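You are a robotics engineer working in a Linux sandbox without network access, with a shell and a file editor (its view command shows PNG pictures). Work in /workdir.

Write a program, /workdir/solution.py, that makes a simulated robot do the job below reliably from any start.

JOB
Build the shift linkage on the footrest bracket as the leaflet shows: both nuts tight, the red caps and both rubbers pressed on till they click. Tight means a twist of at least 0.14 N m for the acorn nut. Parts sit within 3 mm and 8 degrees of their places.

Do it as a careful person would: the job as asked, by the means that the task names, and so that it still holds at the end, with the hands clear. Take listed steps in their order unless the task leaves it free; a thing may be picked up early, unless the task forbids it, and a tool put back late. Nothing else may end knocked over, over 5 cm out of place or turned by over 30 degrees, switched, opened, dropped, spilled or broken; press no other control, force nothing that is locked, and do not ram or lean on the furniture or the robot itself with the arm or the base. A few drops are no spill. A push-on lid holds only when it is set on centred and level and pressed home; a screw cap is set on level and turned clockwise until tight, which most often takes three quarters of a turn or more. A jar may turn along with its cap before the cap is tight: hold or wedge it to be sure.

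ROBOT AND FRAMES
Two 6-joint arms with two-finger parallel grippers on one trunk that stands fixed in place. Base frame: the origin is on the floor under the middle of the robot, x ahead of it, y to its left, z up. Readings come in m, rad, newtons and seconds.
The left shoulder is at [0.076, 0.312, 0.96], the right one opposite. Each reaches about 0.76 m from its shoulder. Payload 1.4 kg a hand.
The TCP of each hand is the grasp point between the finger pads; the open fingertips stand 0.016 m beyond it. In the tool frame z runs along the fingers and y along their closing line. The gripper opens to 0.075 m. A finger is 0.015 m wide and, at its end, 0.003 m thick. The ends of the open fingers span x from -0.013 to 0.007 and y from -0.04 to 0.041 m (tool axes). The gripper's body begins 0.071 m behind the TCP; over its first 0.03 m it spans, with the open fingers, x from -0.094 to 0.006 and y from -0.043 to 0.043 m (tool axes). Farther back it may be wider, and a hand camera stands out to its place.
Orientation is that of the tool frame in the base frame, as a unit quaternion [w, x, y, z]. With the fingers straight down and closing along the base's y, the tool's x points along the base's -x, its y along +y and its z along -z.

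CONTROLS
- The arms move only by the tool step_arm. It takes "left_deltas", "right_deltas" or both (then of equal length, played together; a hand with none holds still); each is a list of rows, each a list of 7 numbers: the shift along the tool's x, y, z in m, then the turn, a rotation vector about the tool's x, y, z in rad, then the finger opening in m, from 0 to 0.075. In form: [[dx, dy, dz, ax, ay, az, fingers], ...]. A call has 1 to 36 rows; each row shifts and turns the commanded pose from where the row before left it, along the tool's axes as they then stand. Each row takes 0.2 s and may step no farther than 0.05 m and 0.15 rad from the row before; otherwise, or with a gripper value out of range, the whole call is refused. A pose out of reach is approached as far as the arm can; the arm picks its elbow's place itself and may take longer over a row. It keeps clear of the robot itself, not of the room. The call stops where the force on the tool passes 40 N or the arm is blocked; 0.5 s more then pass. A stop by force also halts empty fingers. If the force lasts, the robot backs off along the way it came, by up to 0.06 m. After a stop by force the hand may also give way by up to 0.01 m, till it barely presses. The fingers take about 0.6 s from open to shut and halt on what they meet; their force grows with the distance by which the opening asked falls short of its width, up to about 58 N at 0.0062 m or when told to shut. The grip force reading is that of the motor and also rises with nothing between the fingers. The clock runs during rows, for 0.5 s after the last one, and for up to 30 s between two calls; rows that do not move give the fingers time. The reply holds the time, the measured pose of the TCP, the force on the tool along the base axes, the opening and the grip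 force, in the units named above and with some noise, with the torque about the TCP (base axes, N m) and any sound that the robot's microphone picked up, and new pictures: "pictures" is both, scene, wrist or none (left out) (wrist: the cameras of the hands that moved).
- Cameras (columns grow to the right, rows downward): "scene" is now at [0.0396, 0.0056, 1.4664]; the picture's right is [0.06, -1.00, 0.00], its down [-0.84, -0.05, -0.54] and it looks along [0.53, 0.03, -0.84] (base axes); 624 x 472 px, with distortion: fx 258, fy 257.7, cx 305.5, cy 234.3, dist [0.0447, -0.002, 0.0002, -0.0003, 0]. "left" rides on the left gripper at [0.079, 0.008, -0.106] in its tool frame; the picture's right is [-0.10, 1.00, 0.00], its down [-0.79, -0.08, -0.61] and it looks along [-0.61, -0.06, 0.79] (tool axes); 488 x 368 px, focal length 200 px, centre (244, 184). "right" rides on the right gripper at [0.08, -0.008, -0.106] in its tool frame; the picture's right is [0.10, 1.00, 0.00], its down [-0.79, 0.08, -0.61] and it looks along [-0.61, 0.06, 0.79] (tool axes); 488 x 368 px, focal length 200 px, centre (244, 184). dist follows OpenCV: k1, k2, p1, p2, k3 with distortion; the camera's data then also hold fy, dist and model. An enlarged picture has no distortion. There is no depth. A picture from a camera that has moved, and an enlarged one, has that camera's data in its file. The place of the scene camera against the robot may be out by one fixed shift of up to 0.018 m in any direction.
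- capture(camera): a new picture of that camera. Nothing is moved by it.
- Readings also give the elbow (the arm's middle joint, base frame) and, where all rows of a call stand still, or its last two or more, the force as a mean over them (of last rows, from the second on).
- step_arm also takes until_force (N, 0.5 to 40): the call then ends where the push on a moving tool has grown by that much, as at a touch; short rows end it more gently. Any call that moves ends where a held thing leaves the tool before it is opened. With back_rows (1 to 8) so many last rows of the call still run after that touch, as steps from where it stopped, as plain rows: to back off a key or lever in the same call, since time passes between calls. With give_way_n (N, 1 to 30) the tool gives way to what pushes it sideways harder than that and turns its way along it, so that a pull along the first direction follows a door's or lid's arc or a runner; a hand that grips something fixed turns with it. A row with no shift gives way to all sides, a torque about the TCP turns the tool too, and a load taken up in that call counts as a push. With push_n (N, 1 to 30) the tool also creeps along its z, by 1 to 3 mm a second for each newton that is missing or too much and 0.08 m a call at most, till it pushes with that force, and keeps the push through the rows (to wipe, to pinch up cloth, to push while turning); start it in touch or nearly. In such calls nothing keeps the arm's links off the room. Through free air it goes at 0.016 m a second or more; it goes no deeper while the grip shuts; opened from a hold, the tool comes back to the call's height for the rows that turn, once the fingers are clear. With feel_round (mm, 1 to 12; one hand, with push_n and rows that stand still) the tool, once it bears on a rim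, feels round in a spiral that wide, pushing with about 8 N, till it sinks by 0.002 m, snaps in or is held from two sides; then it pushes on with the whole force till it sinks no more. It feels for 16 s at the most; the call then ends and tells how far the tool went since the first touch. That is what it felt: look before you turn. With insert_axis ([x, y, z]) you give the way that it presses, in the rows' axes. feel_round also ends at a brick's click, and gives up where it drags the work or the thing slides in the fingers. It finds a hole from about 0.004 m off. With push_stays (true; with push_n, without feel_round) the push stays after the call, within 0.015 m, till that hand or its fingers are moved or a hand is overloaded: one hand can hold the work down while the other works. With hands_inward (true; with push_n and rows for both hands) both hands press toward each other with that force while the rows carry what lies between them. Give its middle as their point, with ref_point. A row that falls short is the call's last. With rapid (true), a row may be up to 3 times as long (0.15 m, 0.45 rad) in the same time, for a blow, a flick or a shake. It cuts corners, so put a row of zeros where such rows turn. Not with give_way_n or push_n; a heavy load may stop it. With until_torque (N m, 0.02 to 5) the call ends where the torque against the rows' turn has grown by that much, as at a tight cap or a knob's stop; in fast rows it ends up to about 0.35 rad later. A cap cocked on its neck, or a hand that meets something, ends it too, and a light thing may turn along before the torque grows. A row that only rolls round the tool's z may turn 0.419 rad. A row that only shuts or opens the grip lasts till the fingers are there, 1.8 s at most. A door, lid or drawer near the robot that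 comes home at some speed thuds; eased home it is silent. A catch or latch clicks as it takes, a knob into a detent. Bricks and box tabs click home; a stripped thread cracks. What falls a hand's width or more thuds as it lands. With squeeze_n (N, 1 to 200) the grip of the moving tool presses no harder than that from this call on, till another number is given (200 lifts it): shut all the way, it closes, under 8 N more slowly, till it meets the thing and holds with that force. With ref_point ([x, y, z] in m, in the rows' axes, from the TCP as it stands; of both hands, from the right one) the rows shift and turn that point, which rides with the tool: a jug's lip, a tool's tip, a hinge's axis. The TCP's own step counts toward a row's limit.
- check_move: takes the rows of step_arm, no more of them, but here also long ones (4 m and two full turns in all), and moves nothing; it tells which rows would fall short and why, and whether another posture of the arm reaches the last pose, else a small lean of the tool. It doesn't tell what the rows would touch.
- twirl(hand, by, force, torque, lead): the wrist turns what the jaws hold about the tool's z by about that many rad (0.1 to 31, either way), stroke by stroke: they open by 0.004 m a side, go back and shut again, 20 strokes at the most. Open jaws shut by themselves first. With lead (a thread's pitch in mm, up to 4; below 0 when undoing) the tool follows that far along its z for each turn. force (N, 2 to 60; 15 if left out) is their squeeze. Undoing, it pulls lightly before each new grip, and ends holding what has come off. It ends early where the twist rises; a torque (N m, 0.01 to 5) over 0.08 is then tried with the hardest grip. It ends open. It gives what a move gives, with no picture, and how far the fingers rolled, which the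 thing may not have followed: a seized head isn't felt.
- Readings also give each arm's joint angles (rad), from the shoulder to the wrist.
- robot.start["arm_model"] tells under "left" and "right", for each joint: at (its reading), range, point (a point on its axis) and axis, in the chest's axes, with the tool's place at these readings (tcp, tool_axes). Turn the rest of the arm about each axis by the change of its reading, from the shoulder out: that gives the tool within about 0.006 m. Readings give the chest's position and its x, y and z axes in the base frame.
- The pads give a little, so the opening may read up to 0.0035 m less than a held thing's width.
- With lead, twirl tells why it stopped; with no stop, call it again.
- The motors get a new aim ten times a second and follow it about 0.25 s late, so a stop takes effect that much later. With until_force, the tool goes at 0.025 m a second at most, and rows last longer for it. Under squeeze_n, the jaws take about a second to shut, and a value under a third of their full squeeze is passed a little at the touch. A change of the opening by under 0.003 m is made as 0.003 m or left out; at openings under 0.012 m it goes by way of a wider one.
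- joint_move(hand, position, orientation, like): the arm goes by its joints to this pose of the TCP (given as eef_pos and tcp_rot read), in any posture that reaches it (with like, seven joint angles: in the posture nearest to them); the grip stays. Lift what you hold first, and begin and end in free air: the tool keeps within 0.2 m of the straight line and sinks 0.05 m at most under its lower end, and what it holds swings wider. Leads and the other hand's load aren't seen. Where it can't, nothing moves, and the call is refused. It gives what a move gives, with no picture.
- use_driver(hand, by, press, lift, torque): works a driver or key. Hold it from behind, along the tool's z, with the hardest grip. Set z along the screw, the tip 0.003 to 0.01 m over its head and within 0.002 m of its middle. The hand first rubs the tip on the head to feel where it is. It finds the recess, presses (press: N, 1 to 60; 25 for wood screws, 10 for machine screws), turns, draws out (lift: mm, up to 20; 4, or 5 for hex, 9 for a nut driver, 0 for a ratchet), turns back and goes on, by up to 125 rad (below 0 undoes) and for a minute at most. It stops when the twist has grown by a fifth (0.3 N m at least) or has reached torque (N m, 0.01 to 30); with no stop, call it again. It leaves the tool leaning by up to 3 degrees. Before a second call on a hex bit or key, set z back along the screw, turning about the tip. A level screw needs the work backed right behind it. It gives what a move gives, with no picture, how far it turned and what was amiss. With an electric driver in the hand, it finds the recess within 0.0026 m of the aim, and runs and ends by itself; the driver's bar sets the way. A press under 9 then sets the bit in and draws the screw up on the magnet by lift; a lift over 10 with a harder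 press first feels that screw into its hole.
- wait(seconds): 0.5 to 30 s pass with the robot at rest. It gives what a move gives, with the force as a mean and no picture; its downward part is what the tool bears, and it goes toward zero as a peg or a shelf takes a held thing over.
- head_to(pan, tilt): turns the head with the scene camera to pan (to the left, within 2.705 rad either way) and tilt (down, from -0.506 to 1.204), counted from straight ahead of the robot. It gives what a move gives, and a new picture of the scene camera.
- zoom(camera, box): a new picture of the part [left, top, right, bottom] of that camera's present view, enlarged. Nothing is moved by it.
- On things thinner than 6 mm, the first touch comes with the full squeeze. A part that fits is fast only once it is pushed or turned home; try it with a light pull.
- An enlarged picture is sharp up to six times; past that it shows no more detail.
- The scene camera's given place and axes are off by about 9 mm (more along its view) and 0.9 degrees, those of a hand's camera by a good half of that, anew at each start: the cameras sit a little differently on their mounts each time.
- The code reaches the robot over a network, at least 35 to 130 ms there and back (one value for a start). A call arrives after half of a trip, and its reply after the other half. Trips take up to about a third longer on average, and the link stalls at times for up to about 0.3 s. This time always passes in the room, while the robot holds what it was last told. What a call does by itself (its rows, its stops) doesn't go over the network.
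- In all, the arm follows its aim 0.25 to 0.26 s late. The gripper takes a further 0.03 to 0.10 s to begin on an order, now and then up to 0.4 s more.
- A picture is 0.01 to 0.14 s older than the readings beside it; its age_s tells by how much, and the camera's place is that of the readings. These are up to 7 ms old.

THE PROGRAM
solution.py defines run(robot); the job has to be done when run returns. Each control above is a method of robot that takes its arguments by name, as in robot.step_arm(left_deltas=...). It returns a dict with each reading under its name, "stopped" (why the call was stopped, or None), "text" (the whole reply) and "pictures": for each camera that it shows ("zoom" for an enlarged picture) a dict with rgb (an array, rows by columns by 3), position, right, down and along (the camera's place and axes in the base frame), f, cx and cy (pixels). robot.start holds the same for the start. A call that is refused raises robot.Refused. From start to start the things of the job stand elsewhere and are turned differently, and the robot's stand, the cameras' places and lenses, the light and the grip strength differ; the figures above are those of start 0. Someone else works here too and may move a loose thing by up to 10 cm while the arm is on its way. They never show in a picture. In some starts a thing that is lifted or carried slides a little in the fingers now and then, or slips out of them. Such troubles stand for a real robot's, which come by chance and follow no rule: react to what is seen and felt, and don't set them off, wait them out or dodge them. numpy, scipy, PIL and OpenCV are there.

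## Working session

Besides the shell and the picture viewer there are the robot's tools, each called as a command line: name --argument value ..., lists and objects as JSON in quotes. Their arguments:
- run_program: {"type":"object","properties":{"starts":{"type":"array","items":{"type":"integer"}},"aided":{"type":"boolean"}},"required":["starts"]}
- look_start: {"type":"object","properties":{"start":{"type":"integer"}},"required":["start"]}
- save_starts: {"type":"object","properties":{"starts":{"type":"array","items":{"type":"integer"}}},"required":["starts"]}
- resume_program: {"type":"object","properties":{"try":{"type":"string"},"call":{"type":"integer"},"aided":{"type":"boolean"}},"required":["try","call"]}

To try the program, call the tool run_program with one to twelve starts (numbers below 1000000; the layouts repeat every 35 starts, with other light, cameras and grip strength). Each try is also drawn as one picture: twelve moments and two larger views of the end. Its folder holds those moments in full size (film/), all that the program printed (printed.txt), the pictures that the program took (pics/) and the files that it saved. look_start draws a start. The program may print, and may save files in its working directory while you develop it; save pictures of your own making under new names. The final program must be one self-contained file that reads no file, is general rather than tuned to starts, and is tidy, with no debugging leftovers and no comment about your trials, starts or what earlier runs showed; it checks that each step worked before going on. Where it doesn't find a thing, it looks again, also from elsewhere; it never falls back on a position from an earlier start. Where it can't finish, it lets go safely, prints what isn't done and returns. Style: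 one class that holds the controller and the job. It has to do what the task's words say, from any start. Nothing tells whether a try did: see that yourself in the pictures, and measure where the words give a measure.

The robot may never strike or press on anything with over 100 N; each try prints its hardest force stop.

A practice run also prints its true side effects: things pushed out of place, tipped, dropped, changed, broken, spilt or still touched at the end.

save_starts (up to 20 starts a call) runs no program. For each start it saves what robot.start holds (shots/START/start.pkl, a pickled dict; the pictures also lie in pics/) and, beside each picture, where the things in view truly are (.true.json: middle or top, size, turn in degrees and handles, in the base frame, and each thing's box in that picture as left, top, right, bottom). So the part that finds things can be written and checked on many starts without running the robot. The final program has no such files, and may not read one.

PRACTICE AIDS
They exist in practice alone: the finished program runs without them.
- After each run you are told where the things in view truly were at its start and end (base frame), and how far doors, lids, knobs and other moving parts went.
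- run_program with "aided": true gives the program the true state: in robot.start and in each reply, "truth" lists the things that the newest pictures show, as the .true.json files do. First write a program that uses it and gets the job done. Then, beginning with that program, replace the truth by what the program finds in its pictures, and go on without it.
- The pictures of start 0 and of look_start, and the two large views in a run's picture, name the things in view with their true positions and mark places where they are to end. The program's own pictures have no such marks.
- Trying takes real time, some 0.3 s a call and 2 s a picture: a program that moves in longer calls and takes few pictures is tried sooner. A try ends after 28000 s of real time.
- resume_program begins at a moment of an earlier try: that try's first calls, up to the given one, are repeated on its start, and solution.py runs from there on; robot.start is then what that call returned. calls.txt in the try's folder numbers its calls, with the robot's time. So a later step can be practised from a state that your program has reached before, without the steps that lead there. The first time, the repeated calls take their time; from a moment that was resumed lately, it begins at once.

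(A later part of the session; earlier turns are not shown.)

```bash
cd /workdir && cat dev/vis.py
```

```text
import numpy as np, cv2, pickle
from scipy.spatial.transform import Rotation as Rot
def pose(p=(0,0,0),R=np.eye(3)):
    T=np.eye(4);T[:3,:3]=R;T[:3,3]=p;return T
def rot(v): return cv2.Rodrigues(np.asarray(v,float))[0]
def rotvec(R): return Rot.from_matrix(R).as_rotvec()
def inv(T): return pose(-T[:3,:3].T@T[:3,3],T[:3,:3].T)
def apply(T,P): return np.asarray(P)@T[:3,:3].T+T[:3,3]
def unit(v): return v/np.maximum(np.linalg.norm(v,axis=-1,keepdims=True),1e-12)
def ring(r,n=32,at=(0,0),phase=0):
    a=phase+np.arange(n)*2*np.pi/n
    return np.c_[np.cos(a),np.sin(a)]*r+at
def rect(a,b,at=(0,0)): return np.array([[1,1],[-1,1],[-1,-1],[1,-1]])*[a/2,b/2]+at
class Solid:
    """loft between two convex polygons; hole = the inside wall (no occlusion)."""
    def __init__(s,lo,z0,z1,hi=None,T=np.eye(4),rims=(1,1),hole=False,sides=True):
        hi=lo if hi is None else hi
        n=len(lo);A=np.c_[lo,np.full(n,z0)];B=np.c_[hi,np.full(n,z1)]
        A2,B2=np.roll(A,-1,0),np.roll(B,-1,0)
        N=unit(np.cross(A2-A+B2-B,B-A));Np=np.roll(N,1,0);up=np.tile([0,0,1.],(n,1))
        smooth=(N*Np).sum(1)>0.85
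        E=[]
        if rims[0]:E.append(np.c_[A,A2,-up if hole else N,-up,np.zeros(n)])
        if rims[1]:E.append(np.c_[B,B2,up if hole else N,up,np.zeros(n)])
        if not hole and sides:E.append(np.c_[A,B,N,Np,smooth])
        E=np.vstack(E) if E else np.zeros((0,13));R=T[:3,:3]
        s.edges=np.c_[apply(T,E[:,:3]),apply(T,E[:,3:6]),E[:,6:9]@R.T,E[:,9:12]@R.T,E[:,12]]
        s.verts=apply(T,np.vstack([A,B]));s.hole=hole
        N=np.vstack([N,[0,0,-1],[0,0,1]])@R.T;P=apply(T,np.vstack([A,A[0],B[0]]))
        s.N=N;s.d=(N*P).sum(1)
        s.c=s.verts.mean(0);s.r=np.linalg.norm(s.verts-s.c,axis=1).max()
    def hides(s,eye,P,eps=0.15):
        V=P-eye;out=np.zeros(len(P),bool)
        L=np.linalg.norm(V,axis=1);t=np.clip(V@(s.c-eye)/L**2,0,1)
        k=np.flatnonzero(np.linalg.norm(eye+t[:,None]*V-s.c,axis=1)<s.r+max(0,-eps)*2)
        if len(k)==0:return out
        a=V[k]@s.N.T;b=s.d-eps-s.N@eye
        with np.errstate(all='ignore'):t=b/a
        out[k]=np.maximum(np.where(a<0,t,0).max(1),0)<np.minimum(np.where(a>=0,t,1).min(1),1)
        return out
def cyl(r,z0,z1,at=(0,0),r1=None,n=32,**kw): return Solid(ring(r,n,at),z0,z1,None if r1 is None else ring(r1,n,at),**kw)
class Model:
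    def __init__(s,solids,step=1.0,like=None):
        s.solids=[x for x in solids if not x.hole]
        E=np.vstack([x.edges for x in solids]);own=np.concatenate([np.full(len(x.edges),i) for i,x in enumerate(solids)])
        if like is None:
            n=np.maximum(1,np.round(np.linalg.norm(E[:,3:6]-E[:,:3],axis=1)/step)).astype(int)
            s.i=np.repeat(np.arange(len(E)),n);s.t=np.concatenate([(np.arange(k)+.5)/k for k in n])
        else: s.i,s.t=like.i,like.t
        e=E[s.i];P=e[:,:3]+(e[:,3:6]-e[:,:3])*s.t[:,None]
        if like is None:
            keep=np.ones(len(P),bool);Q=P+0.2*unit(e[:,6:9]+e[:,9:12])
            for k,x in enumerate(solids):
                if not x.hole:
                    o=own[s.i]!=k
                    inside=(P@x.N.T-x.d<0.05).all(1)&o
                    deep=((P@x.N.T-x.d>-0.3).sum(1)<=1)
                    keep&=~(inside&deep&(own[s.i]>=0)&np.array([not solids[j].hole for j in own[s.i]])&( (Q@x.N.T-x.d<0.3).all(1))&(e[:,11]>0.5 ) )
            s.i,s.t,e,P=s.i[keep],s.t[keep],e[keep],P[keep]
        s.P=P;s.D=unit(e[:,3:6]-e[:,:3]);s.n1=e[:,6:9];s.n2=e[:,9:12];s.smooth=e[:,12]>0;s.own=own[s.i]
    def hides(s,eye,P,eps=0.15):
        out=np.zeros(len(P),bool)
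        for x in s.solids:
            k=np.flatnonzero(~out);out[k]=x.hides(eye,P[k],eps)
        return out
    def facing(s,eye):
        V=eye-s.P;a=(V*s.n1).sum(1)>0;b=(V*s.n2).sum(1)>0
        return np.where(s.smooth,a!=b,a|b)
class View:
    def __init__(s,p,sigma=0.8):
        s.rgb=p['rgb'];s.f=p['f'];s.c=np.array([p['cx'],p['cy']])-0.5
        s.T=pose(np.array(p['position'])*1000,Rot.from_matrix(np.array([p['right'],p['down'],p['along']]).T).as_matrix())
        s.h,s.w=s.rgb.shape[:2]
        s.img=cv2.GaussianBlur(np.sqrt(s.rgb.astype(np.float32)+8)*16,(0,0),sigma)
    def project(s,P): return P[...,:2]/np.maximum(P[...,2:],1e-6)*s.f+s.c
    def sample(s,M,T,others=(),gap=4,margin=3):
        """visible samples of model M at pose T (camera frame)"""
        eye=inv(T)[:3,3];k=np.flatnonzero(M.facing(eye));P=apply(T,M.P[k]);u=s.project(P)
        ok=(P[:,2]>10)&(u>margin).all(1)&(u<[s.w-margin,s.h-margin]).all(1)
        k,P,u=k[ok],P[ok],u[ok]
        d=unit(s.project(P+0.1*M.D[k]@T[:3,:3].T)-u)
        key=(u[:,0]//gap)*1e6+(u[:,1]//gap)*1e2+(np.arctan2(d[:,1],d[:,0])%np.pi//0.8)
        ok=~M.hides(eye,M.P[k])
        for O,TO,eps in others:
            Ti=inv(TO);ok[ok]&=~O.hides(Ti[:3,3],apply(Ti,P[ok]),eps)
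        j=np.flatnonzero(ok);j=j[np.unique(key[j],return_index=True)[1]]
        return k[j],u[j],d[j][:,::-1]*[1,-1]
    def search(s,u,n,reach):
        t=np.arange(-reach-1,reach+1.01,0.5);d=n[:,::-1]*[1,-1];acc=0
        for o in(-1.5,0,1.5):
            Q=(u[:,None]+t[None,:,None]*n[:,None]+o*d[:,None]).astype(np.float32)
            acc=acc+cv2.remap(s.img,Q[...,0],Q[...,1],cv2.INTER_LINEAR,borderMode=cv2.BORDER_REPLICATE)
        g=np.linalg.norm(acc[:,2:]-acc[:,:-2],axis=2)/3;t=t[1:-1]
        return t,g
    def match(s,u,n,reach):
        t,g=s.search(u,n,reach)
        a,b,c=g[:,:-2],g[:,1:-1],g[:,2:];t=t[1:-1]
        sc=np.where((b>=a)&(b>c),np.sqrt(b)*np.exp(-0.5*(t/(0.6*reach))**2),0)
        j=sc.argmax(1);i=np.arange(len(j));a,b,c=a[i,j],b[i,j],c[i,j]
        off=t[j]+0.25*(a-c)/np.minimum(a-2*b+c,-1e-6)
        w=np.where(sc[i,j]>0,np.clip((b-2.5)/10,0,1),0)
        return np.where(w>0,off,0),w
    def jac(s,P,n):
        z=P[:,2:];g=np.c_[n*s.f/z,-(n*P[:,:2]).sum(1)*s.f/z[:,0]**2]
        return g
    def draw(s,items,scale=2):
        im=cv2.resize(s.rgb,None,fx=scale,fy=scale,interpolation=cv2.INTER_CUBIC)
        for u,col in items:
            for p in u: cv2.circle(im,tuple(np.round(((p+.5)*scale-.5)*16).astype(int)),12,col,-1,cv2.LINE_AA,4)
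        return im
def fit_cam(views,M,T,others=(),reaches=(16,10,6,4,3,2,2),prior=(30,0.1)):
    """T: model in camera frame"""
    T=T.copy()
    for reach in reaches:
        S=[]
        for v in views:
            k,u,n=v.sample(M,T,others)
            if len(k)<5: continue
            off,w=v.match(u,n,reach);S.append((v,k,u+off[:,None]*n,n,w))
        for it in range(3):
            H=np.diag([1/prior[0]**2]*3+[1/prior[1]**2]*3);b=np.zeros(6);sc=0;tot=0
            for v,k,m,n,w in S:
                P=apply(T,M.P[k]);r=((m-v.project(P))*n).sum(1);g=v.jac(P,n)
                J=np.c_[g,np.cross(P-T[:3,3],g)];W=w/(1+(r/(0.25*reach))**2)**2
                H+=J.T@(J*W[:,None]);b+=J.T@(W*r);sc+=(w*(np.abs(r)<1)).sum();tot+=len(k)
            d=np.linalg.solve(H,b);T=pose(T[:3,3]+d[:3],rot(d[3:])@T[:3,:3])
    return T,sc/max(tot,1)
def save(fn,im): cv2.imwrite(fn,im[...,::-1])
def tile(ims,cols):
    h=max(i.shape[0] for i in ims);w=max(i.shape[1] for i in ims);rows=-(-len(ims)//cols)
    M=np.zeros((h*rows,w*cols,3),np.uint8)
    for k,i in enumerate(ims):M[k//cols*h:k//cols*h+i.shape[0],k%cols*w:k%cols*w+i.shape[1]]=i
    return M
def read_pose(r,h):
    w,x,y,z=r[h+'_tcp_rot'];return pose(np.array(r[h+'_eef_pos'])*1000,Rot.from_quat([x,y,z,w]).as_matrix())
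def orient_maps(v,shrink=1,blur=1.2):
    key=('maps',shrink)
    if key not in v.__dict__:
        im=v.img if shrink==1 else cv2.resize(v.img,None,fx=1/shrink,fy=1/shrink,interpolation=cv2.INTER_AREA)
        gx=cv2.Sobel(im,cv2.CV_32F,1,0,scale=1/8);gy=cv2.Sobel(im,cv2.CV_32F,0,1,scale=1/8)
        xx,xy,yy=(gx*gx).sum(2),(gx*gy).sum(2),(gy*gy).sum(2);m=np.sqrt(xx+yy)+1e-3
        c2,s2=(xx-yy)/m**2,2*xy/m**2;m=m/(m+5)
        out=[]
        for k in range(12):
            r=m*np.maximum(0,c2*np.cos(k*np.pi/6)+s2*np.sin(k*np.pi/6))**2
            out.append(cv2.GaussianBlur(r,(0,0),blur)-cv2.GaussianBlur(r,(0,0),6*blur))
        v.__dict__[key]=np.array(out,np.float32)
    return v.__dict__[key]
def shift_scores(v,u,n,reach,shrink=1):
    maps=orient_maps(v,shrink);r=int(reach/shrink)
    maps=np.pad(maps,((0,0),(r+1,r+1),(r+1,r+1)))
    b=np.round(np.arctan2(n[:,1],n[:,0])/np.pi*12).astype(int)%12;p=np.round((u+.5)/shrink-.5).astype(int)+1
    acc=np.zeros((2*r+1,2*r+1),np.float32)
    for (x,y),k in zip(p,b):acc+=maps[k,y:y+2*r+1,x:x+2*r+1]
    j=np.unravel_index(acc.argmax(),acc.shape)
    return acc[j],np.array([j[1]-r,j[0]-r])*shrink
def find_cam(views,M,T,others=(),reach=30):
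    v=views[0];H=[]
    k,u,n=v.sample(M,T,others,gap=5);c=apply(T,M.P[k]).mean(0)
    for rz in(-.07,-.035,0,.035,.07):
        for s in(.93,1,1.07):
            R=rot(unit(c)*rz);Th=pose(c*s-R@c,R)@T
            u=v.project(apply(Th,M.P[k]));ok=(u>0).all(1)&(u<[v.w-1,v.h-1]).all(1)
            sc,d=shift_scores(v,u[ok],n[ok],reach)
            H.append((sc,pose([*(d*c[2]*s/v.f),0])@Th))
    H.sort(key=lambda x:-x[0])
    return max((fit_cam(views,M,Th,others,reaches=(6,5,4,3,2,2)) for sc,Th in H[:4]),key=lambda x:x[1])
def bundle(build,p,obs,free,iters=8,reach=3,others=lambda o:(),log=True,fixpose=False,extra=None):
    """obs: list of dict(views, T)"""
    p=dict(p)
    for it in range(iters):
        M=Model(build(p));dP=[]
        for k in free: dP.append((Model(build({**p,k:p[k]+0.02}),like=M).P-M.P)/0.02)
        dP=np.array(dP);n=len(free);H=np.eye(n)*0.3;b=np.zeros(n);back=[];rs=[]
        for o in obs:
            T=o['T'];A=np.diag([1e-3]*3+[10]*3);B=np.zeros((6,n));a=np.zeros(6)
            for v in o['views']:
                k,u,nn=v.sample(M,T,others(o),gap=3)
                if len(k)<5:continue
                r,w=v.match(u,nn,reach*(2 if it<iters//3 else 1));P=apply(T,M.P[k]);g=v.jac(P,nn)
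                J=np.c_[g,np.cross(P-T[:3,3],g)];K=np.einsum('pij,ij->ip',dP[:,k],g@T[:3,:3])
                W=w/(1+(r/(0.3*reach*(2 if it<iters//3 else 1)))**2)**2
                A+=J.T@(J*W[:,None]);B+=J.T@(K*W[:,None]);a+=J.T@(W*r);H+=K.T@(K*W[:,None]);b+=K.T@(W*r);rs.append(r[w>.3])
            Ai=np.linalg.inv(A);H-=B.T@Ai@B;b-=B.T@Ai@a;back.append((Ai,B,a))
        d=np.linalg.solve(H,b)*1.3
        for k,x in zip(free,d):p[k]+=x
        for o,(Ai,B,a) in zip(obs,back):
            e=Ai@(a-B@d);T=o['T'];o['T']=pose(T[:3,3]+e[:3],rot(e[3:])@T[:3,:3])
        if log:print(it,'med',np.median(np.abs(np.concatenate(rs))).round(3),np.abs(d).max().round(2))
    return p
def bundle2(build,p,obs,free,iters=8,reach=3,log=True,lam=0.3):
    """build(p)->dict name->solids. obs: dict(T, items=[(view,name,Tlocal,others)], prior=(T0,sig_t,sig_r) optional)"""
    p=dict(p)
    for it in range(iters):
        Ms={k:Model(v) for k,v in build(p).items()};dP={k:[] for k in Ms}
        for k in free:
            for nm,v in build({**p,k:p[k]+0.02}).items():dP[nm].append((Model(v,like=Ms[nm]).P-Ms[nm].P)/0.02)
        dP={k:np.array(v) for k,v in dP.items()};n=len(free);H=np.eye(n)*lam;b=np.zeros(n);back=[];rs=[]
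        rc=reach*(2 if it<iters//3 else 1)
        for o in obs:
            T=o['T'];A=np.diag([1e-3]*3+[10]*3);B=np.zeros((6,n));a=np.zeros(6)
            if 'prior' in o:
                T0,st,sr=o['prior'];A=np.diag([st**-2.]*3+[sr**-2.]*3);a=A@np.r_[T0[:3,3]-T[:3,3],rotvec(T0[:3,:3]@T[:3,:3].T)]
            for v,nm,L,oth in o['items']:
                M=Ms[nm];TL=T@L
                k,u,nn=v.sample(M,TL,oth(T,Ms) if callable(oth) else oth,gap=3)
                if len(k)<5:continue
                r,w=v.match(u,nn,rc);P=apply(TL,M.P[k]);g=v.jac(P,nn)
                J=np.c_[g,np.cross(P-T[:3,3],g)];K=np.einsum('pij,ij->ip',dP[nm][:,k],g@TL[:3,:3]) if n else np.zeros((len(k),0))
                W=w/(1+(r/(0.3*rc))**2)**2
                A+=J.T@(J*W[:,None]);B+=J.T@(K*W[:,None]);a+=J.T@(W*r);H+=K.T@(K*W[:,None]);b+=K.T@(W*r);rs.append(r[w>.3])
            Ai=np.linalg.inv(A);H-=B.T@Ai@B;b-=B.T@Ai@a;back.append((Ai,B,a))
        d=np.linalg.solve(H,b)*1.2
        for k,x in zip(free,d):p[k]+=x
        for o,(Ai,B,a) in zip(obs,back):
            e=Ai@(a-B@d);T=o['T'];o['T']=pose(T[:3,3]+e[:3],rot(e[3:])@T[:3,:3])
        if log and (it%3==2):print(it,'med',np.median(np.abs(np.concatenate(rs))).round(3),np.abs(d).max().round(2) if n else '',flush=True)
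    return p
def show(o,Ms,idx=None,scale=2):
    out=[]
    vs=[]
    for it in o['items']:
        if not any(it[0] is v for v in vs):vs.append(it[0])
    for v in (vs if idx is None else [vs[i] for i in idx]):
        out.append(v.draw([(v.sample(Ms[nm],o['T']@L,oth(o['T'],Ms) if callable(oth) else oth)[1],(0,255,0)) for vv,nm,L,oth in o['items'] if vv is v],scale))
    return out
```

```bash
cd /workdir && cat dev/s1.py dev/s2.py dev/f1.py dev/e3.py mont.py
```

```text
from vis import *
from base import Kin
import f1
np.set_printoptions(suppress=True,precision=2,linewidth=200)
def arc(r,at,a0,a1,n=10):
    a=np.radians(np.linspace(a0,a1,n));return np.c_[np.cos(a),np.sin(a)]*r+at
def Rz(a): return rot([0,0,np.radians(a)])
def bar(L,w,ang,z0,z1,start=0):
    P=np.vstack([[[start,-w]],arc(w,(L,0),-90,90,9),[[start,w]]]);return Solid(P,z0,z1,T=pose(R=Rz(ang)))
SP=dict(pa=110,pb=270,zp=10,zb=16,rw=16,zw=20,rb=7,zbo=22,rs=5,zs=48,rst=4,zst=49,sq=12,zq=37,zs2=49,rg=8.8,zg=102,zgt=105,rgt=7,re=21.2,re2=23.3,kx=-28,ky=44,rrx=120,rry=-10,rra=35,rrb=170,zr=6,
 wx=-75,wy=255,wa=40,wz=5,tx=25,ta=300,tb=660,tr=15,tw=2.5,tz=8,tzb=-4,mx0=-165,mx1=290,my0=-420,my1=420,b1x=0,b1y=-5,b2y=-55)
def rrect(a,b,r,at):
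    return np.vstack([arc(r,(at[0]+sx*(a/2-r),at[1]+sy*(b/2-r)),k*90,k*90+90,6) for k,(sx,sy) in enumerate(((1,1),(-1,1),(-1,-1),(1,-1)))])
def station(p):
    g=type('P',(),p);piv=(-5,40);sq=(-5,-100);pg=(20,100)
    black=np.vstack([arc(g.re,sq,181,354),arc(g.re2,pg,-6,148),[[g.kx,g.ky]]])
    return [Solid(rect(g.pa,g.pb),0,g.zp),Solid(black,g.zp,g.zb),
     *[cyl(g.rw,g.zb,g.zw,a,rims=(0,1)) for a in(piv,sq,pg)],
     Solid(ring(g.rb,6,(g.b1x,g.b1y)),g.zb,g.zbo,rims=(0,1),sides=False),Solid(ring(g.rb,6,(g.b1x,g.b2y)),g.zb,g.zbo,rims=(0,1),sides=False),
     cyl(g.rs,g.zw,g.zs,piv,rims=(0,0)),cyl(g.rs,g.zs,g.zst,piv,g.rst,rims=(0,1)),
     Solid(rect(g.sq,g.sq,sq),g.zw,g.zq,rims=(0,1)),cyl(g.rs,g.zq,g.zs2-1,sq,rims=(0,0)),cyl(g.rs,g.zs2-1,g.zs2,sq,g.rst,rims=(0,1)),
     cyl(g.rg,g.zw,g.zg,pg,rims=(0,1)),cyl(g.rg,g.zg,g.zgt,pg,g.rgt,rims=(0,1)),
     Solid(rect(g.rra,g.rrb,(g.rrx,g.rry)),0,g.zr),Solid(rect(g.wa,g.wa,(g.wx,g.wy)),0,g.wz),
     Solid(rrect(g.ta,g.tb,g.tr,(g.tx,0)),0,g.tz,hole=True,rims=(0,1)),
     Solid(rrect(g.ta-2*g.tw,g.tb-2*g.tw,g.tr-g.tw,(g.tx,0)),0,g.tz,hole=True,rims=(0,1))]
PP=dict(bu_rf=14,bu_hf=3,bu_rs=9,bu_h=16,bu_ri=5.5,wa_r=14,wa_ri=5.5,wa_h=3,
 le_r=16,le_ri=9.3,le_h=12,le_w=8,le_w2=8,le_L=45,le_L2=81,le_a=-23,le_rp=3,le_hp=29,le_rt=5,le_ht=48,le_hb=12,
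 ar_r=16,ar_h=18,ar_w=8,ar_L=45,ar_hb=15,ar_rp=3,ar_hp=33,ar_sq=12.6,
 nu_r=10.9,nu_h=10,nu_rd=8.5,nu_z=10.5,ca_r=7.5,ca_h=13,ca_ht=14.3,to_r=11,to_h=42,to_ht=43,pe_r=17,pe_h=85,pe_ht=87,
 ro_r=9,ro_ri=3.5,ro_h=8,ro_w=3.5,ro_L=70)
def parts(p):
    g=type('P',(),p);toe=g.le_L2*Rz(g.le_a)[:2,0]
    dome=[cyl(g.nu_rd*np.cos(a),g.nu_z+g.nu_rd*np.sin(a),g.nu_z+g.nu_rd*np.sin(a+.38),r1=g.nu_rd*np.cos(a+.38),rims=(0,0),n=24) for a in(0,.38,.76,1.14)]
    return dict(bushing=[cyl(g.bu_rf,0,g.bu_hf),cyl(g.bu_rs,g.bu_hf,g.bu_h),cyl(g.bu_ri,0,g.bu_h,hole=True)],
     washer=[cyl(g.wa_r,0,g.wa_h),cyl(g.wa_ri,0,g.wa_h,hole=True)],
     lever=[cyl(g.le_r,0,g.le_h),cyl(g.le_ri,0,g.le_h,hole=True),bar(g.le_L,g.le_w,180,0,g.le_hb,12),bar(g.le_L2,g.le_w2,g.le_a,0,g.le_hb,12),cyl(g.le_rp,g.le_hb,g.le_hp,(-g.le_L,0),n=16,rims=(0,1)),cyl(g.le_rt,g.le_hb,g.le_ht-2,toe,n=16,rims=(0,0)),cyl(g.le_rt,g.le_ht-2,g.le_ht,toe,g.le_rt-1.5,n=16,rims=(0,1))],
     arm=[cyl(g.ar_r,0,g.ar_h),Solid(rect(g.ar_sq,g.ar_sq),0,g.ar_h,hole=True),bar(g.ar_L,g.ar_w,180,0,g.ar_hb,12),cyl(g.ar_rp,g.ar_hb,g.ar_hp,(-g.ar_L,0),n=16,rims=(0,1))],
     nut=[Solid(ring(g.nu_r,6),0,g.nu_h),*dome],
     cap=[cyl(g.ca_r,0,g.ca_h)],
     toe=[cyl(g.to_r,0,g.to_h)],peg=[cyl(g.pe_r,0,g.pe_h)],
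     rod=[*[x for s in(1,-1) for x in(cyl(g.ro_r,0,g.ro_h,(0,s*g.ro_L)),cyl(g.ro_ri,0,g.ro_h,(0,s*g.ro_L),hole=True))],cyl(g.ro_w,-62,62,T=pose([0,0,4],rot([np.pi/2,0,0])),n=16,rims=(0,0))])
CEN=dict(bushing=(0,0,8),washer=(0,0,1.5),lever=(15,-12,24),arm=(-18.5,0,16.5),nut=(0,0,9.5),cap=(0,0,7.2),rod=(0,0,4))
def from_truth(n,c,yaw):
    R=Rz(yaw+90);return pose(np.array(c)*1000-[515,80,744]-R@CEN[n],R)
PL=dict(bushing=from_truth('bushing',[.426,.427,.748],52),lever=from_truth('lever',[.562,.321,.768],-105),washer=from_truth('washer',[.44,.335,.7595],-90),arm=from_truth('arm',[.533,-.126,.7605],9),
 rod=from_truth('rod',[.635,.07,.764],-90),nut=from_truth('nut',[.5,.27,.7535],-90),cap=from_truth('cap',[.502,-.274,.7472],4))
POS={f'{n}_{a}':0. for n in PL for a in 'XYZA'}
def placed(n,p): return pose([p[n+'_X'],p[n+'_Y'],p[n+'_Z']])@PL[n]@pose(R=Rz(p[n+'_A']))
def moved(s,T):
    import copy;s=copy.copy(s);R=T[:3,:3];E=s.edges
    s.edges=np.c_[apply(T,E[:,:3]),apply(T,E[:,3:6]),E[:,6:9]@R.T,E[:,9:12]@R.T,E[:,12]];s.verts=apply(T,s.verts);s.c=apply(T,s.c);s.N=s.N@R.T;s.d=s.d+s.N@T[:3,3];return s
def scene(p):
    P=parts(p);return dict(all=station(p)+[moved(s,placed(n,p)) for n in PL for s in P[n]])
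fp,FT=pickle.load(open('../tmp/fing.pkl','rb'));FM={k:Model(v) for k,v in f1.fingers(fp).items()}
BODY=Model([Solid(rect(100,130,(-44,0)),-200,-53)])
def hand_occ(Tc,w): return [(FM[s],Tc@pose([0,s*w/2,0]),-0.7) for s in(1,-1)]+[(BODY,Tc,0)]
CAL=dict(left=([0.38,-1.77,3.35,-3.11,0.99,3.33],[-5.24,-6.98,-4.29],[-0.65,0.05,-0.02]),right=([0.03,0.37,1.28,-1.52,-0.34,-2.32],[1.46,2.18,-10.37],[-1.11,0.62,0.31]))
def load(run):
    log=pickle.load(open(f'../runs/{run}/log.pkl','rb'));st=log[0][2];obs=[]
    K={h:Kin(st['arm_model'][h],np.array(st['chest position'])) for h in('left','right')}
    for i,e in enumerate(log):
        if e[0]=='zoom' and (run[:3]=='004' or 'X' in e[4]):
            h=e[1]['camera'];vs=[View(log[i-1][2]['pictures'][h]),View(e[2]['pictures']['zoom'])]
            q=np.array(e[4][h+'_joint angles'])[[0,1,3,4,5,6]];F=K[h].fk(q+np.radians(CAL[h][0]));F[:3,3]*=1000
            C=F@f1.mount(e[4],h,vs[0])@pose(CAL[h][1],rot(np.radians(CAL[h][2])))
            occ=hand_occ(FT[h=='right'],75)
            obs.append(dict(items=[(v,'all',np.eye(4),occ) for v in vs],T=inv(C)@pose([515,80,744]),h=h,r=e[4],occ=occ))
    return obs
if __name__=='__main__':
    obs=load('005_start0');p={**SP,**PP,**POS};Ms={k:Model(v) for k,v in scene(p).items()}
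    for o in obs:
        o['T'],sc=find_cam([i[0] for i in o['items']],Ms['all'],o['T'],o['occ'],reach=6);print(round(float(sc),2),end=' ')
    save('../tmp/a.png',tile([show(obs[i],Ms,[1],1.3)[0] for i in(4,6,9,13,17,21,25,30,12)],3))
from s1 import *
obs=load('005_start0')+load('004_start0')[::2];p={**SP,**PP,**POS};Ms={k:Model(v) for k,v in scene(p).items()}
for o in obs:
    o['T0']=o['T'];vs=[i[0] for i in o['items']]
    o['T'],o['sc']=max([fit_cam(vs,Ms['all'],o['T'],o['occ'],reaches=(8,6,4,3,2,2)),find_cam(vs,Ms['all'],o['T'],o['occ'],reach=30)],key=lambda x:x[1])
free=[k for k in p if k[:2] not in('to','pe','mx','my') and k not in('tzb','ca_ht','washer_A','bushing_A','cap_A','nut_Z','cap_Z','bushing_Z','lever_Z','arm_Z','zw')]
p=bundle2(scene,p,[o for o in obs if o['sc']>.5],free,iters=9,reach=3,lam=1)
Ms={k:Model(v) for k,v in scene(p).items()}
for o in obs:
    vs=[i[0] for i in o['items']]
    o['T'],o['sc']=max([fit_cam(vs,Ms['all'],o['T'],o['occ'],reaches=(4,3,2,2)),fit_cam(vs,Ms['all'],o['T0'],o['occ'],reaches=(8,6,4,3,2,2)),find_cam(vs,Ms['all'],o['T0'],o['occ'],reach=30)],key=lambda x:x[1])
    C,C0=inv(o['T']),inv(o['T0']);print(o['h'],round(float(o['sc']),2),apply(C,[0,0,200])-apply(C0,[0,0,200]),np.degrees(rotvec(C[:3,:3]@C0[:3,:3].T)),np.array(o['r'][o['h']+'_joint angles']))
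p=bundle2(scene,p,[o for o in obs if o['sc']>.6],free,iters=9,reach=2,lam=1)
print({k:round(float(x),2) for k,x in p.items() if k in free})
pickle.dump((p,[(o['T'],o['sc']) for o in obs]),open('../tmp/scene.pkl','wb'))
Ms={k:Model(v) for k,v in scene(p).items()}
save('../tmp/a.png',tile([show(obs[i],Ms,[1],1.3)[0] for i in(4,6,9,13,17,21,25,37,40)],3))
from vis import *
np.set_printoptions(suppress=True,precision=2,linewidth=200)
ZS=[16,14,4,-8,-14,-22,-34,-44,-52]
FP={}
for i,(xf,xb,yi,yo) in enumerate([(6,-4,0,1.8),(6,-6,0,2.8),(6,-15,0,4.6),(6,-27,.2,7),(6,-33,.4,9),(6,-42,.7,13),(6,-60,1.2,19),(6,-80,1.7,24),(6,-94,2,26)]):
    FP.update({f'xf{i}':xf,f'xb{i}':xb,f'yi{i}':yi,f'yo{i}':yo})
def fingers(p):
    out={}
    for s in(1,-1):
        L=[]
        for i in range(len(ZS)):
            P=np.array([[p[f'xf{i}'],p[f'yo{i}']],[p[f'xb{i}'],p[f'yo{i}']],[p[f'xb{i}'],p[f'yi{i}']],[p[f'xf{i}'],p[f'yi{i}']]])
            L.append(P if s>0 else (P*[1,-1])[::-1])
        out[s]=[Solid(L[i+1],ZS[i+1],ZS[i],L[i],rims=(0,i==0)) for i in range(len(ZS)-2)]
    return out
def mount(r,h,v):
    X=inv(read_pose(r,h))@v.T;X[:3,3]=[79.5,7.8 if h=='left' else -7.8,-106.2];return X
def items(v,w):
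    return [(v,s,pose([0,s*w/2,0]),()) for s in(1,-1)]
if __name__=='__main__':
    log=pickle.load(open('../runs/005_start0/log.pkl','rb'))
    Z=[e for e in log if e[0]=='zoom']
    obs=[]
    Ms={k:Model(v) for k,v in fingers(FP).items()}
    def init(o):
        best=(-1e9,None)
        for dz in(-8,-4,0,4,8):
            v=o['items'][0][0];T=pose([0,0,dz])@o['T'];U=[];N=[]
            for vv,nm,L,_ in o['items'][:2]:
                k,u,n=v.sample(Ms[nm],T@L);U.append(u);N.append(n)
            sc,d=shift_scores(v,np.vstack(U),np.vstack(N),v.f*0.11);sc/=len(np.vstack(U))**.5
            if sc>best[0]:best=(sc,pose([*(d*120/v.f),0])@T)
        o['T']=best[1]
    for h,idx in(('left',(15,14,16,17)),('right',(20,19,21,22))):
        it=[]
        for i in idx:
            e=Z[i];v=View(e[2]['pictures']['zoom']);it+=items(v,e[4][h+'_width']*1000)
        T=inv(mount(e[4],h,v));obs.append(dict(T=T,items=it,prior=(T,4,.01),h=h));init(obs[-1])
    for s in range(1,20):
        r=pickle.load(open(f'../shots/{s}/start.pkl','rb'))
        for h in('left','right'):
            v=View(r['pictures'][h]);T=inv(mount(r,h,v));obs.append(dict(T=T,items=items(v,r[h+'_width']*1000),prior=(T,4,.01),h=h));init(obs[-1])
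    free=[k for k in FP if k not in('yi0',) and not k.startswith('xf') and k[-1]!='8']
    p=bundle2(fingers,FP,obs,free,iters=18,reach=3,lam=1)
    for i,z in enumerate(ZS):print(z,[round(float(p[k+str(i)]),2) for k in('xf','xb','yi','yo')])
    E=np.array([np.r_[inv(o['T'])[:3,3]-inv(o['prior'][0])[:3,3],np.degrees(rotvec(o['prior'][0][:3,:3]@o['T'][:3,:3].T))] for o in obs])
    print(E[:8]);print(E[::2].mean(0),E[1::2].mean(0),E.std(0))
    Ms={k:Model(v) for k,v in fingers(p).items()}
    pickle.dump((p,[o['T'] for o in obs]),open('../tmp/fing.pkl','wb'))
    save('../tmp/a.png',tile(show(obs[0],Ms,[0,3],1.9)+show(obs[1],Ms,[1],1.9)+show(obs[4],Ms,[0],1.9),2))
def box(c,z): 
    w,h=244/z,184/z
    x=np.clip(c[0],w,488-w);y=np.clip(c[1],h,368-h)
    return [float(x-w),float(y-h),float(x+w),float(y+h)]
def proj(p,X):
    v=np.array(X)-p['position'];z=v@p['along'];return p['cx']+p['f']*(v@p['right'])/z,p['cy']+p['f']*(v@p['down'])/z
def run(robot):
    d=Dev(robot)
    home={h:d.cmd[h].copy() for h in d.cmd}
    d.go('left',[0.33,0.08,0.92],down(0),hold=2)
    r=d.go('right',[0.33,-0.10,1.06],down(np.pi/2,-0.9),hold=2,pictures='wrist');print(d.err('right'),d.q('right'))
    for yaw,w in((0,0.075),(0,0.02),(-np.pi/4,0.02),(-np.pi/2,0.02),(-np.pi/2,0.075),(np.pi/4,0.02),(np.pi/2-0.3,0.02)):
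        d.go('left',[0.33,0.08,0.92],down(yaw),w=w,hold=4,pictures='wrist');print(d.err('left'),d.q('left'))
        r=d.call('capture',camera='right');p=r['pictures']['right']
        d.call('zoom',camera='right',box=box(proj(p,[0.33,0.08,0.98]),2))
        d.call('zoom',camera='right',box=box(proj(p,[0.33,0.08,0.92]),5))
    d.go('right',[0.38,-0.12,0.95],down(0.3),hold=2)
    d.go('left',[0.38,0.33,0.95],down(0),hold=2)
    for h in('left','right'):
        for w in(0.075,0.05,0.03,0.015,0.0):
            d.go(h,d.cmd[h][:3,3],d.cmd[h][:3,:3],w=w,hold=4,pictures='wrist')
            d.call('zoom',camera=h,box=box((244,220),2.5))
        d.w[h]=0.075
    parts={'left':[(0.426,0.427,0.748),(0.562,0.321,0.76),(0.44,0.335,0.759),(0.5,0.27,0.753),(0.635,0.07,0.764)],'right':[(0.533,-0.126,0.76),(0.502,-0.274,0.747),(0.476,-0.116,0.754),(0.657,-0.168,0.76)]}
    for h,sg in(('left',1),('right',-1)):
        for X in parts[h]:
            X=np.array(X);az=np.arctan2(X[1]-sg*0.3,X[0]-0.06);n=0
            for dy,tl in((-1.5,0),(-0.7,0.1),(0,0.3),(0.7,0.1),(1.5,0),(0,-0.3),(-0.4,-0.3),(0.4,-0.3),(-0.8,-0.3),(0.8,-0.3)):
                R=down(az+dy,tl);p=X+R@np.array([-0.075,0,-0.075])*[1,1,1]
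                p=X-R@np.array([-0.015,0,0.09])
                p[2]=max(p[2],0.875 if abs(X[1]-.1)<.2 else 0.83)
                q,e=d.kin[h].ik(T_of(p,R),d.q(h))
                if e>1e-4 or q[2]<0.2 or n>=5:continue
                n+=1
                r=d.go(h,p,R,v=0.04,a=0.14,hold=2,pictures='wrist')
                pic=r['pictures'][h]
                z=2 if X[0]>.55 else 3.5
                d.call('zoom',camera=h,box=box(proj(pic,X),z));d.log[-1][4]['X']=X
            print(h,X,n)
            d.go(h,[0.4,sg*.3,0.93],down(0))
        d.go(h,home[h][:3,3],home[h][:3,:3])
    d.save()
import sys
from PIL import Image
# usage: mont.py out cols scale files...
out=sys.argv[1]; cols=int(sys.argv[2]); sc=float(sys.argv[3]); fs=sys.argv[4:]
ims=[Image.open(f).convert('RGB') for f in fs]
ims=[i.resize((int(i.width*sc),int(i.height*sc)),Image.LANCZOS) for i in ims]
w=max(i.width for i in ims);h=max(i.height for i in ims)
rows=(len(ims)+cols-1)//cols
M=Image.new('RGB',(w*cols,h*rows))
for k,i in enumerate(ims): M.paste(i,((k%cols)*w,(k//cols)*h))
M.save(out)
```

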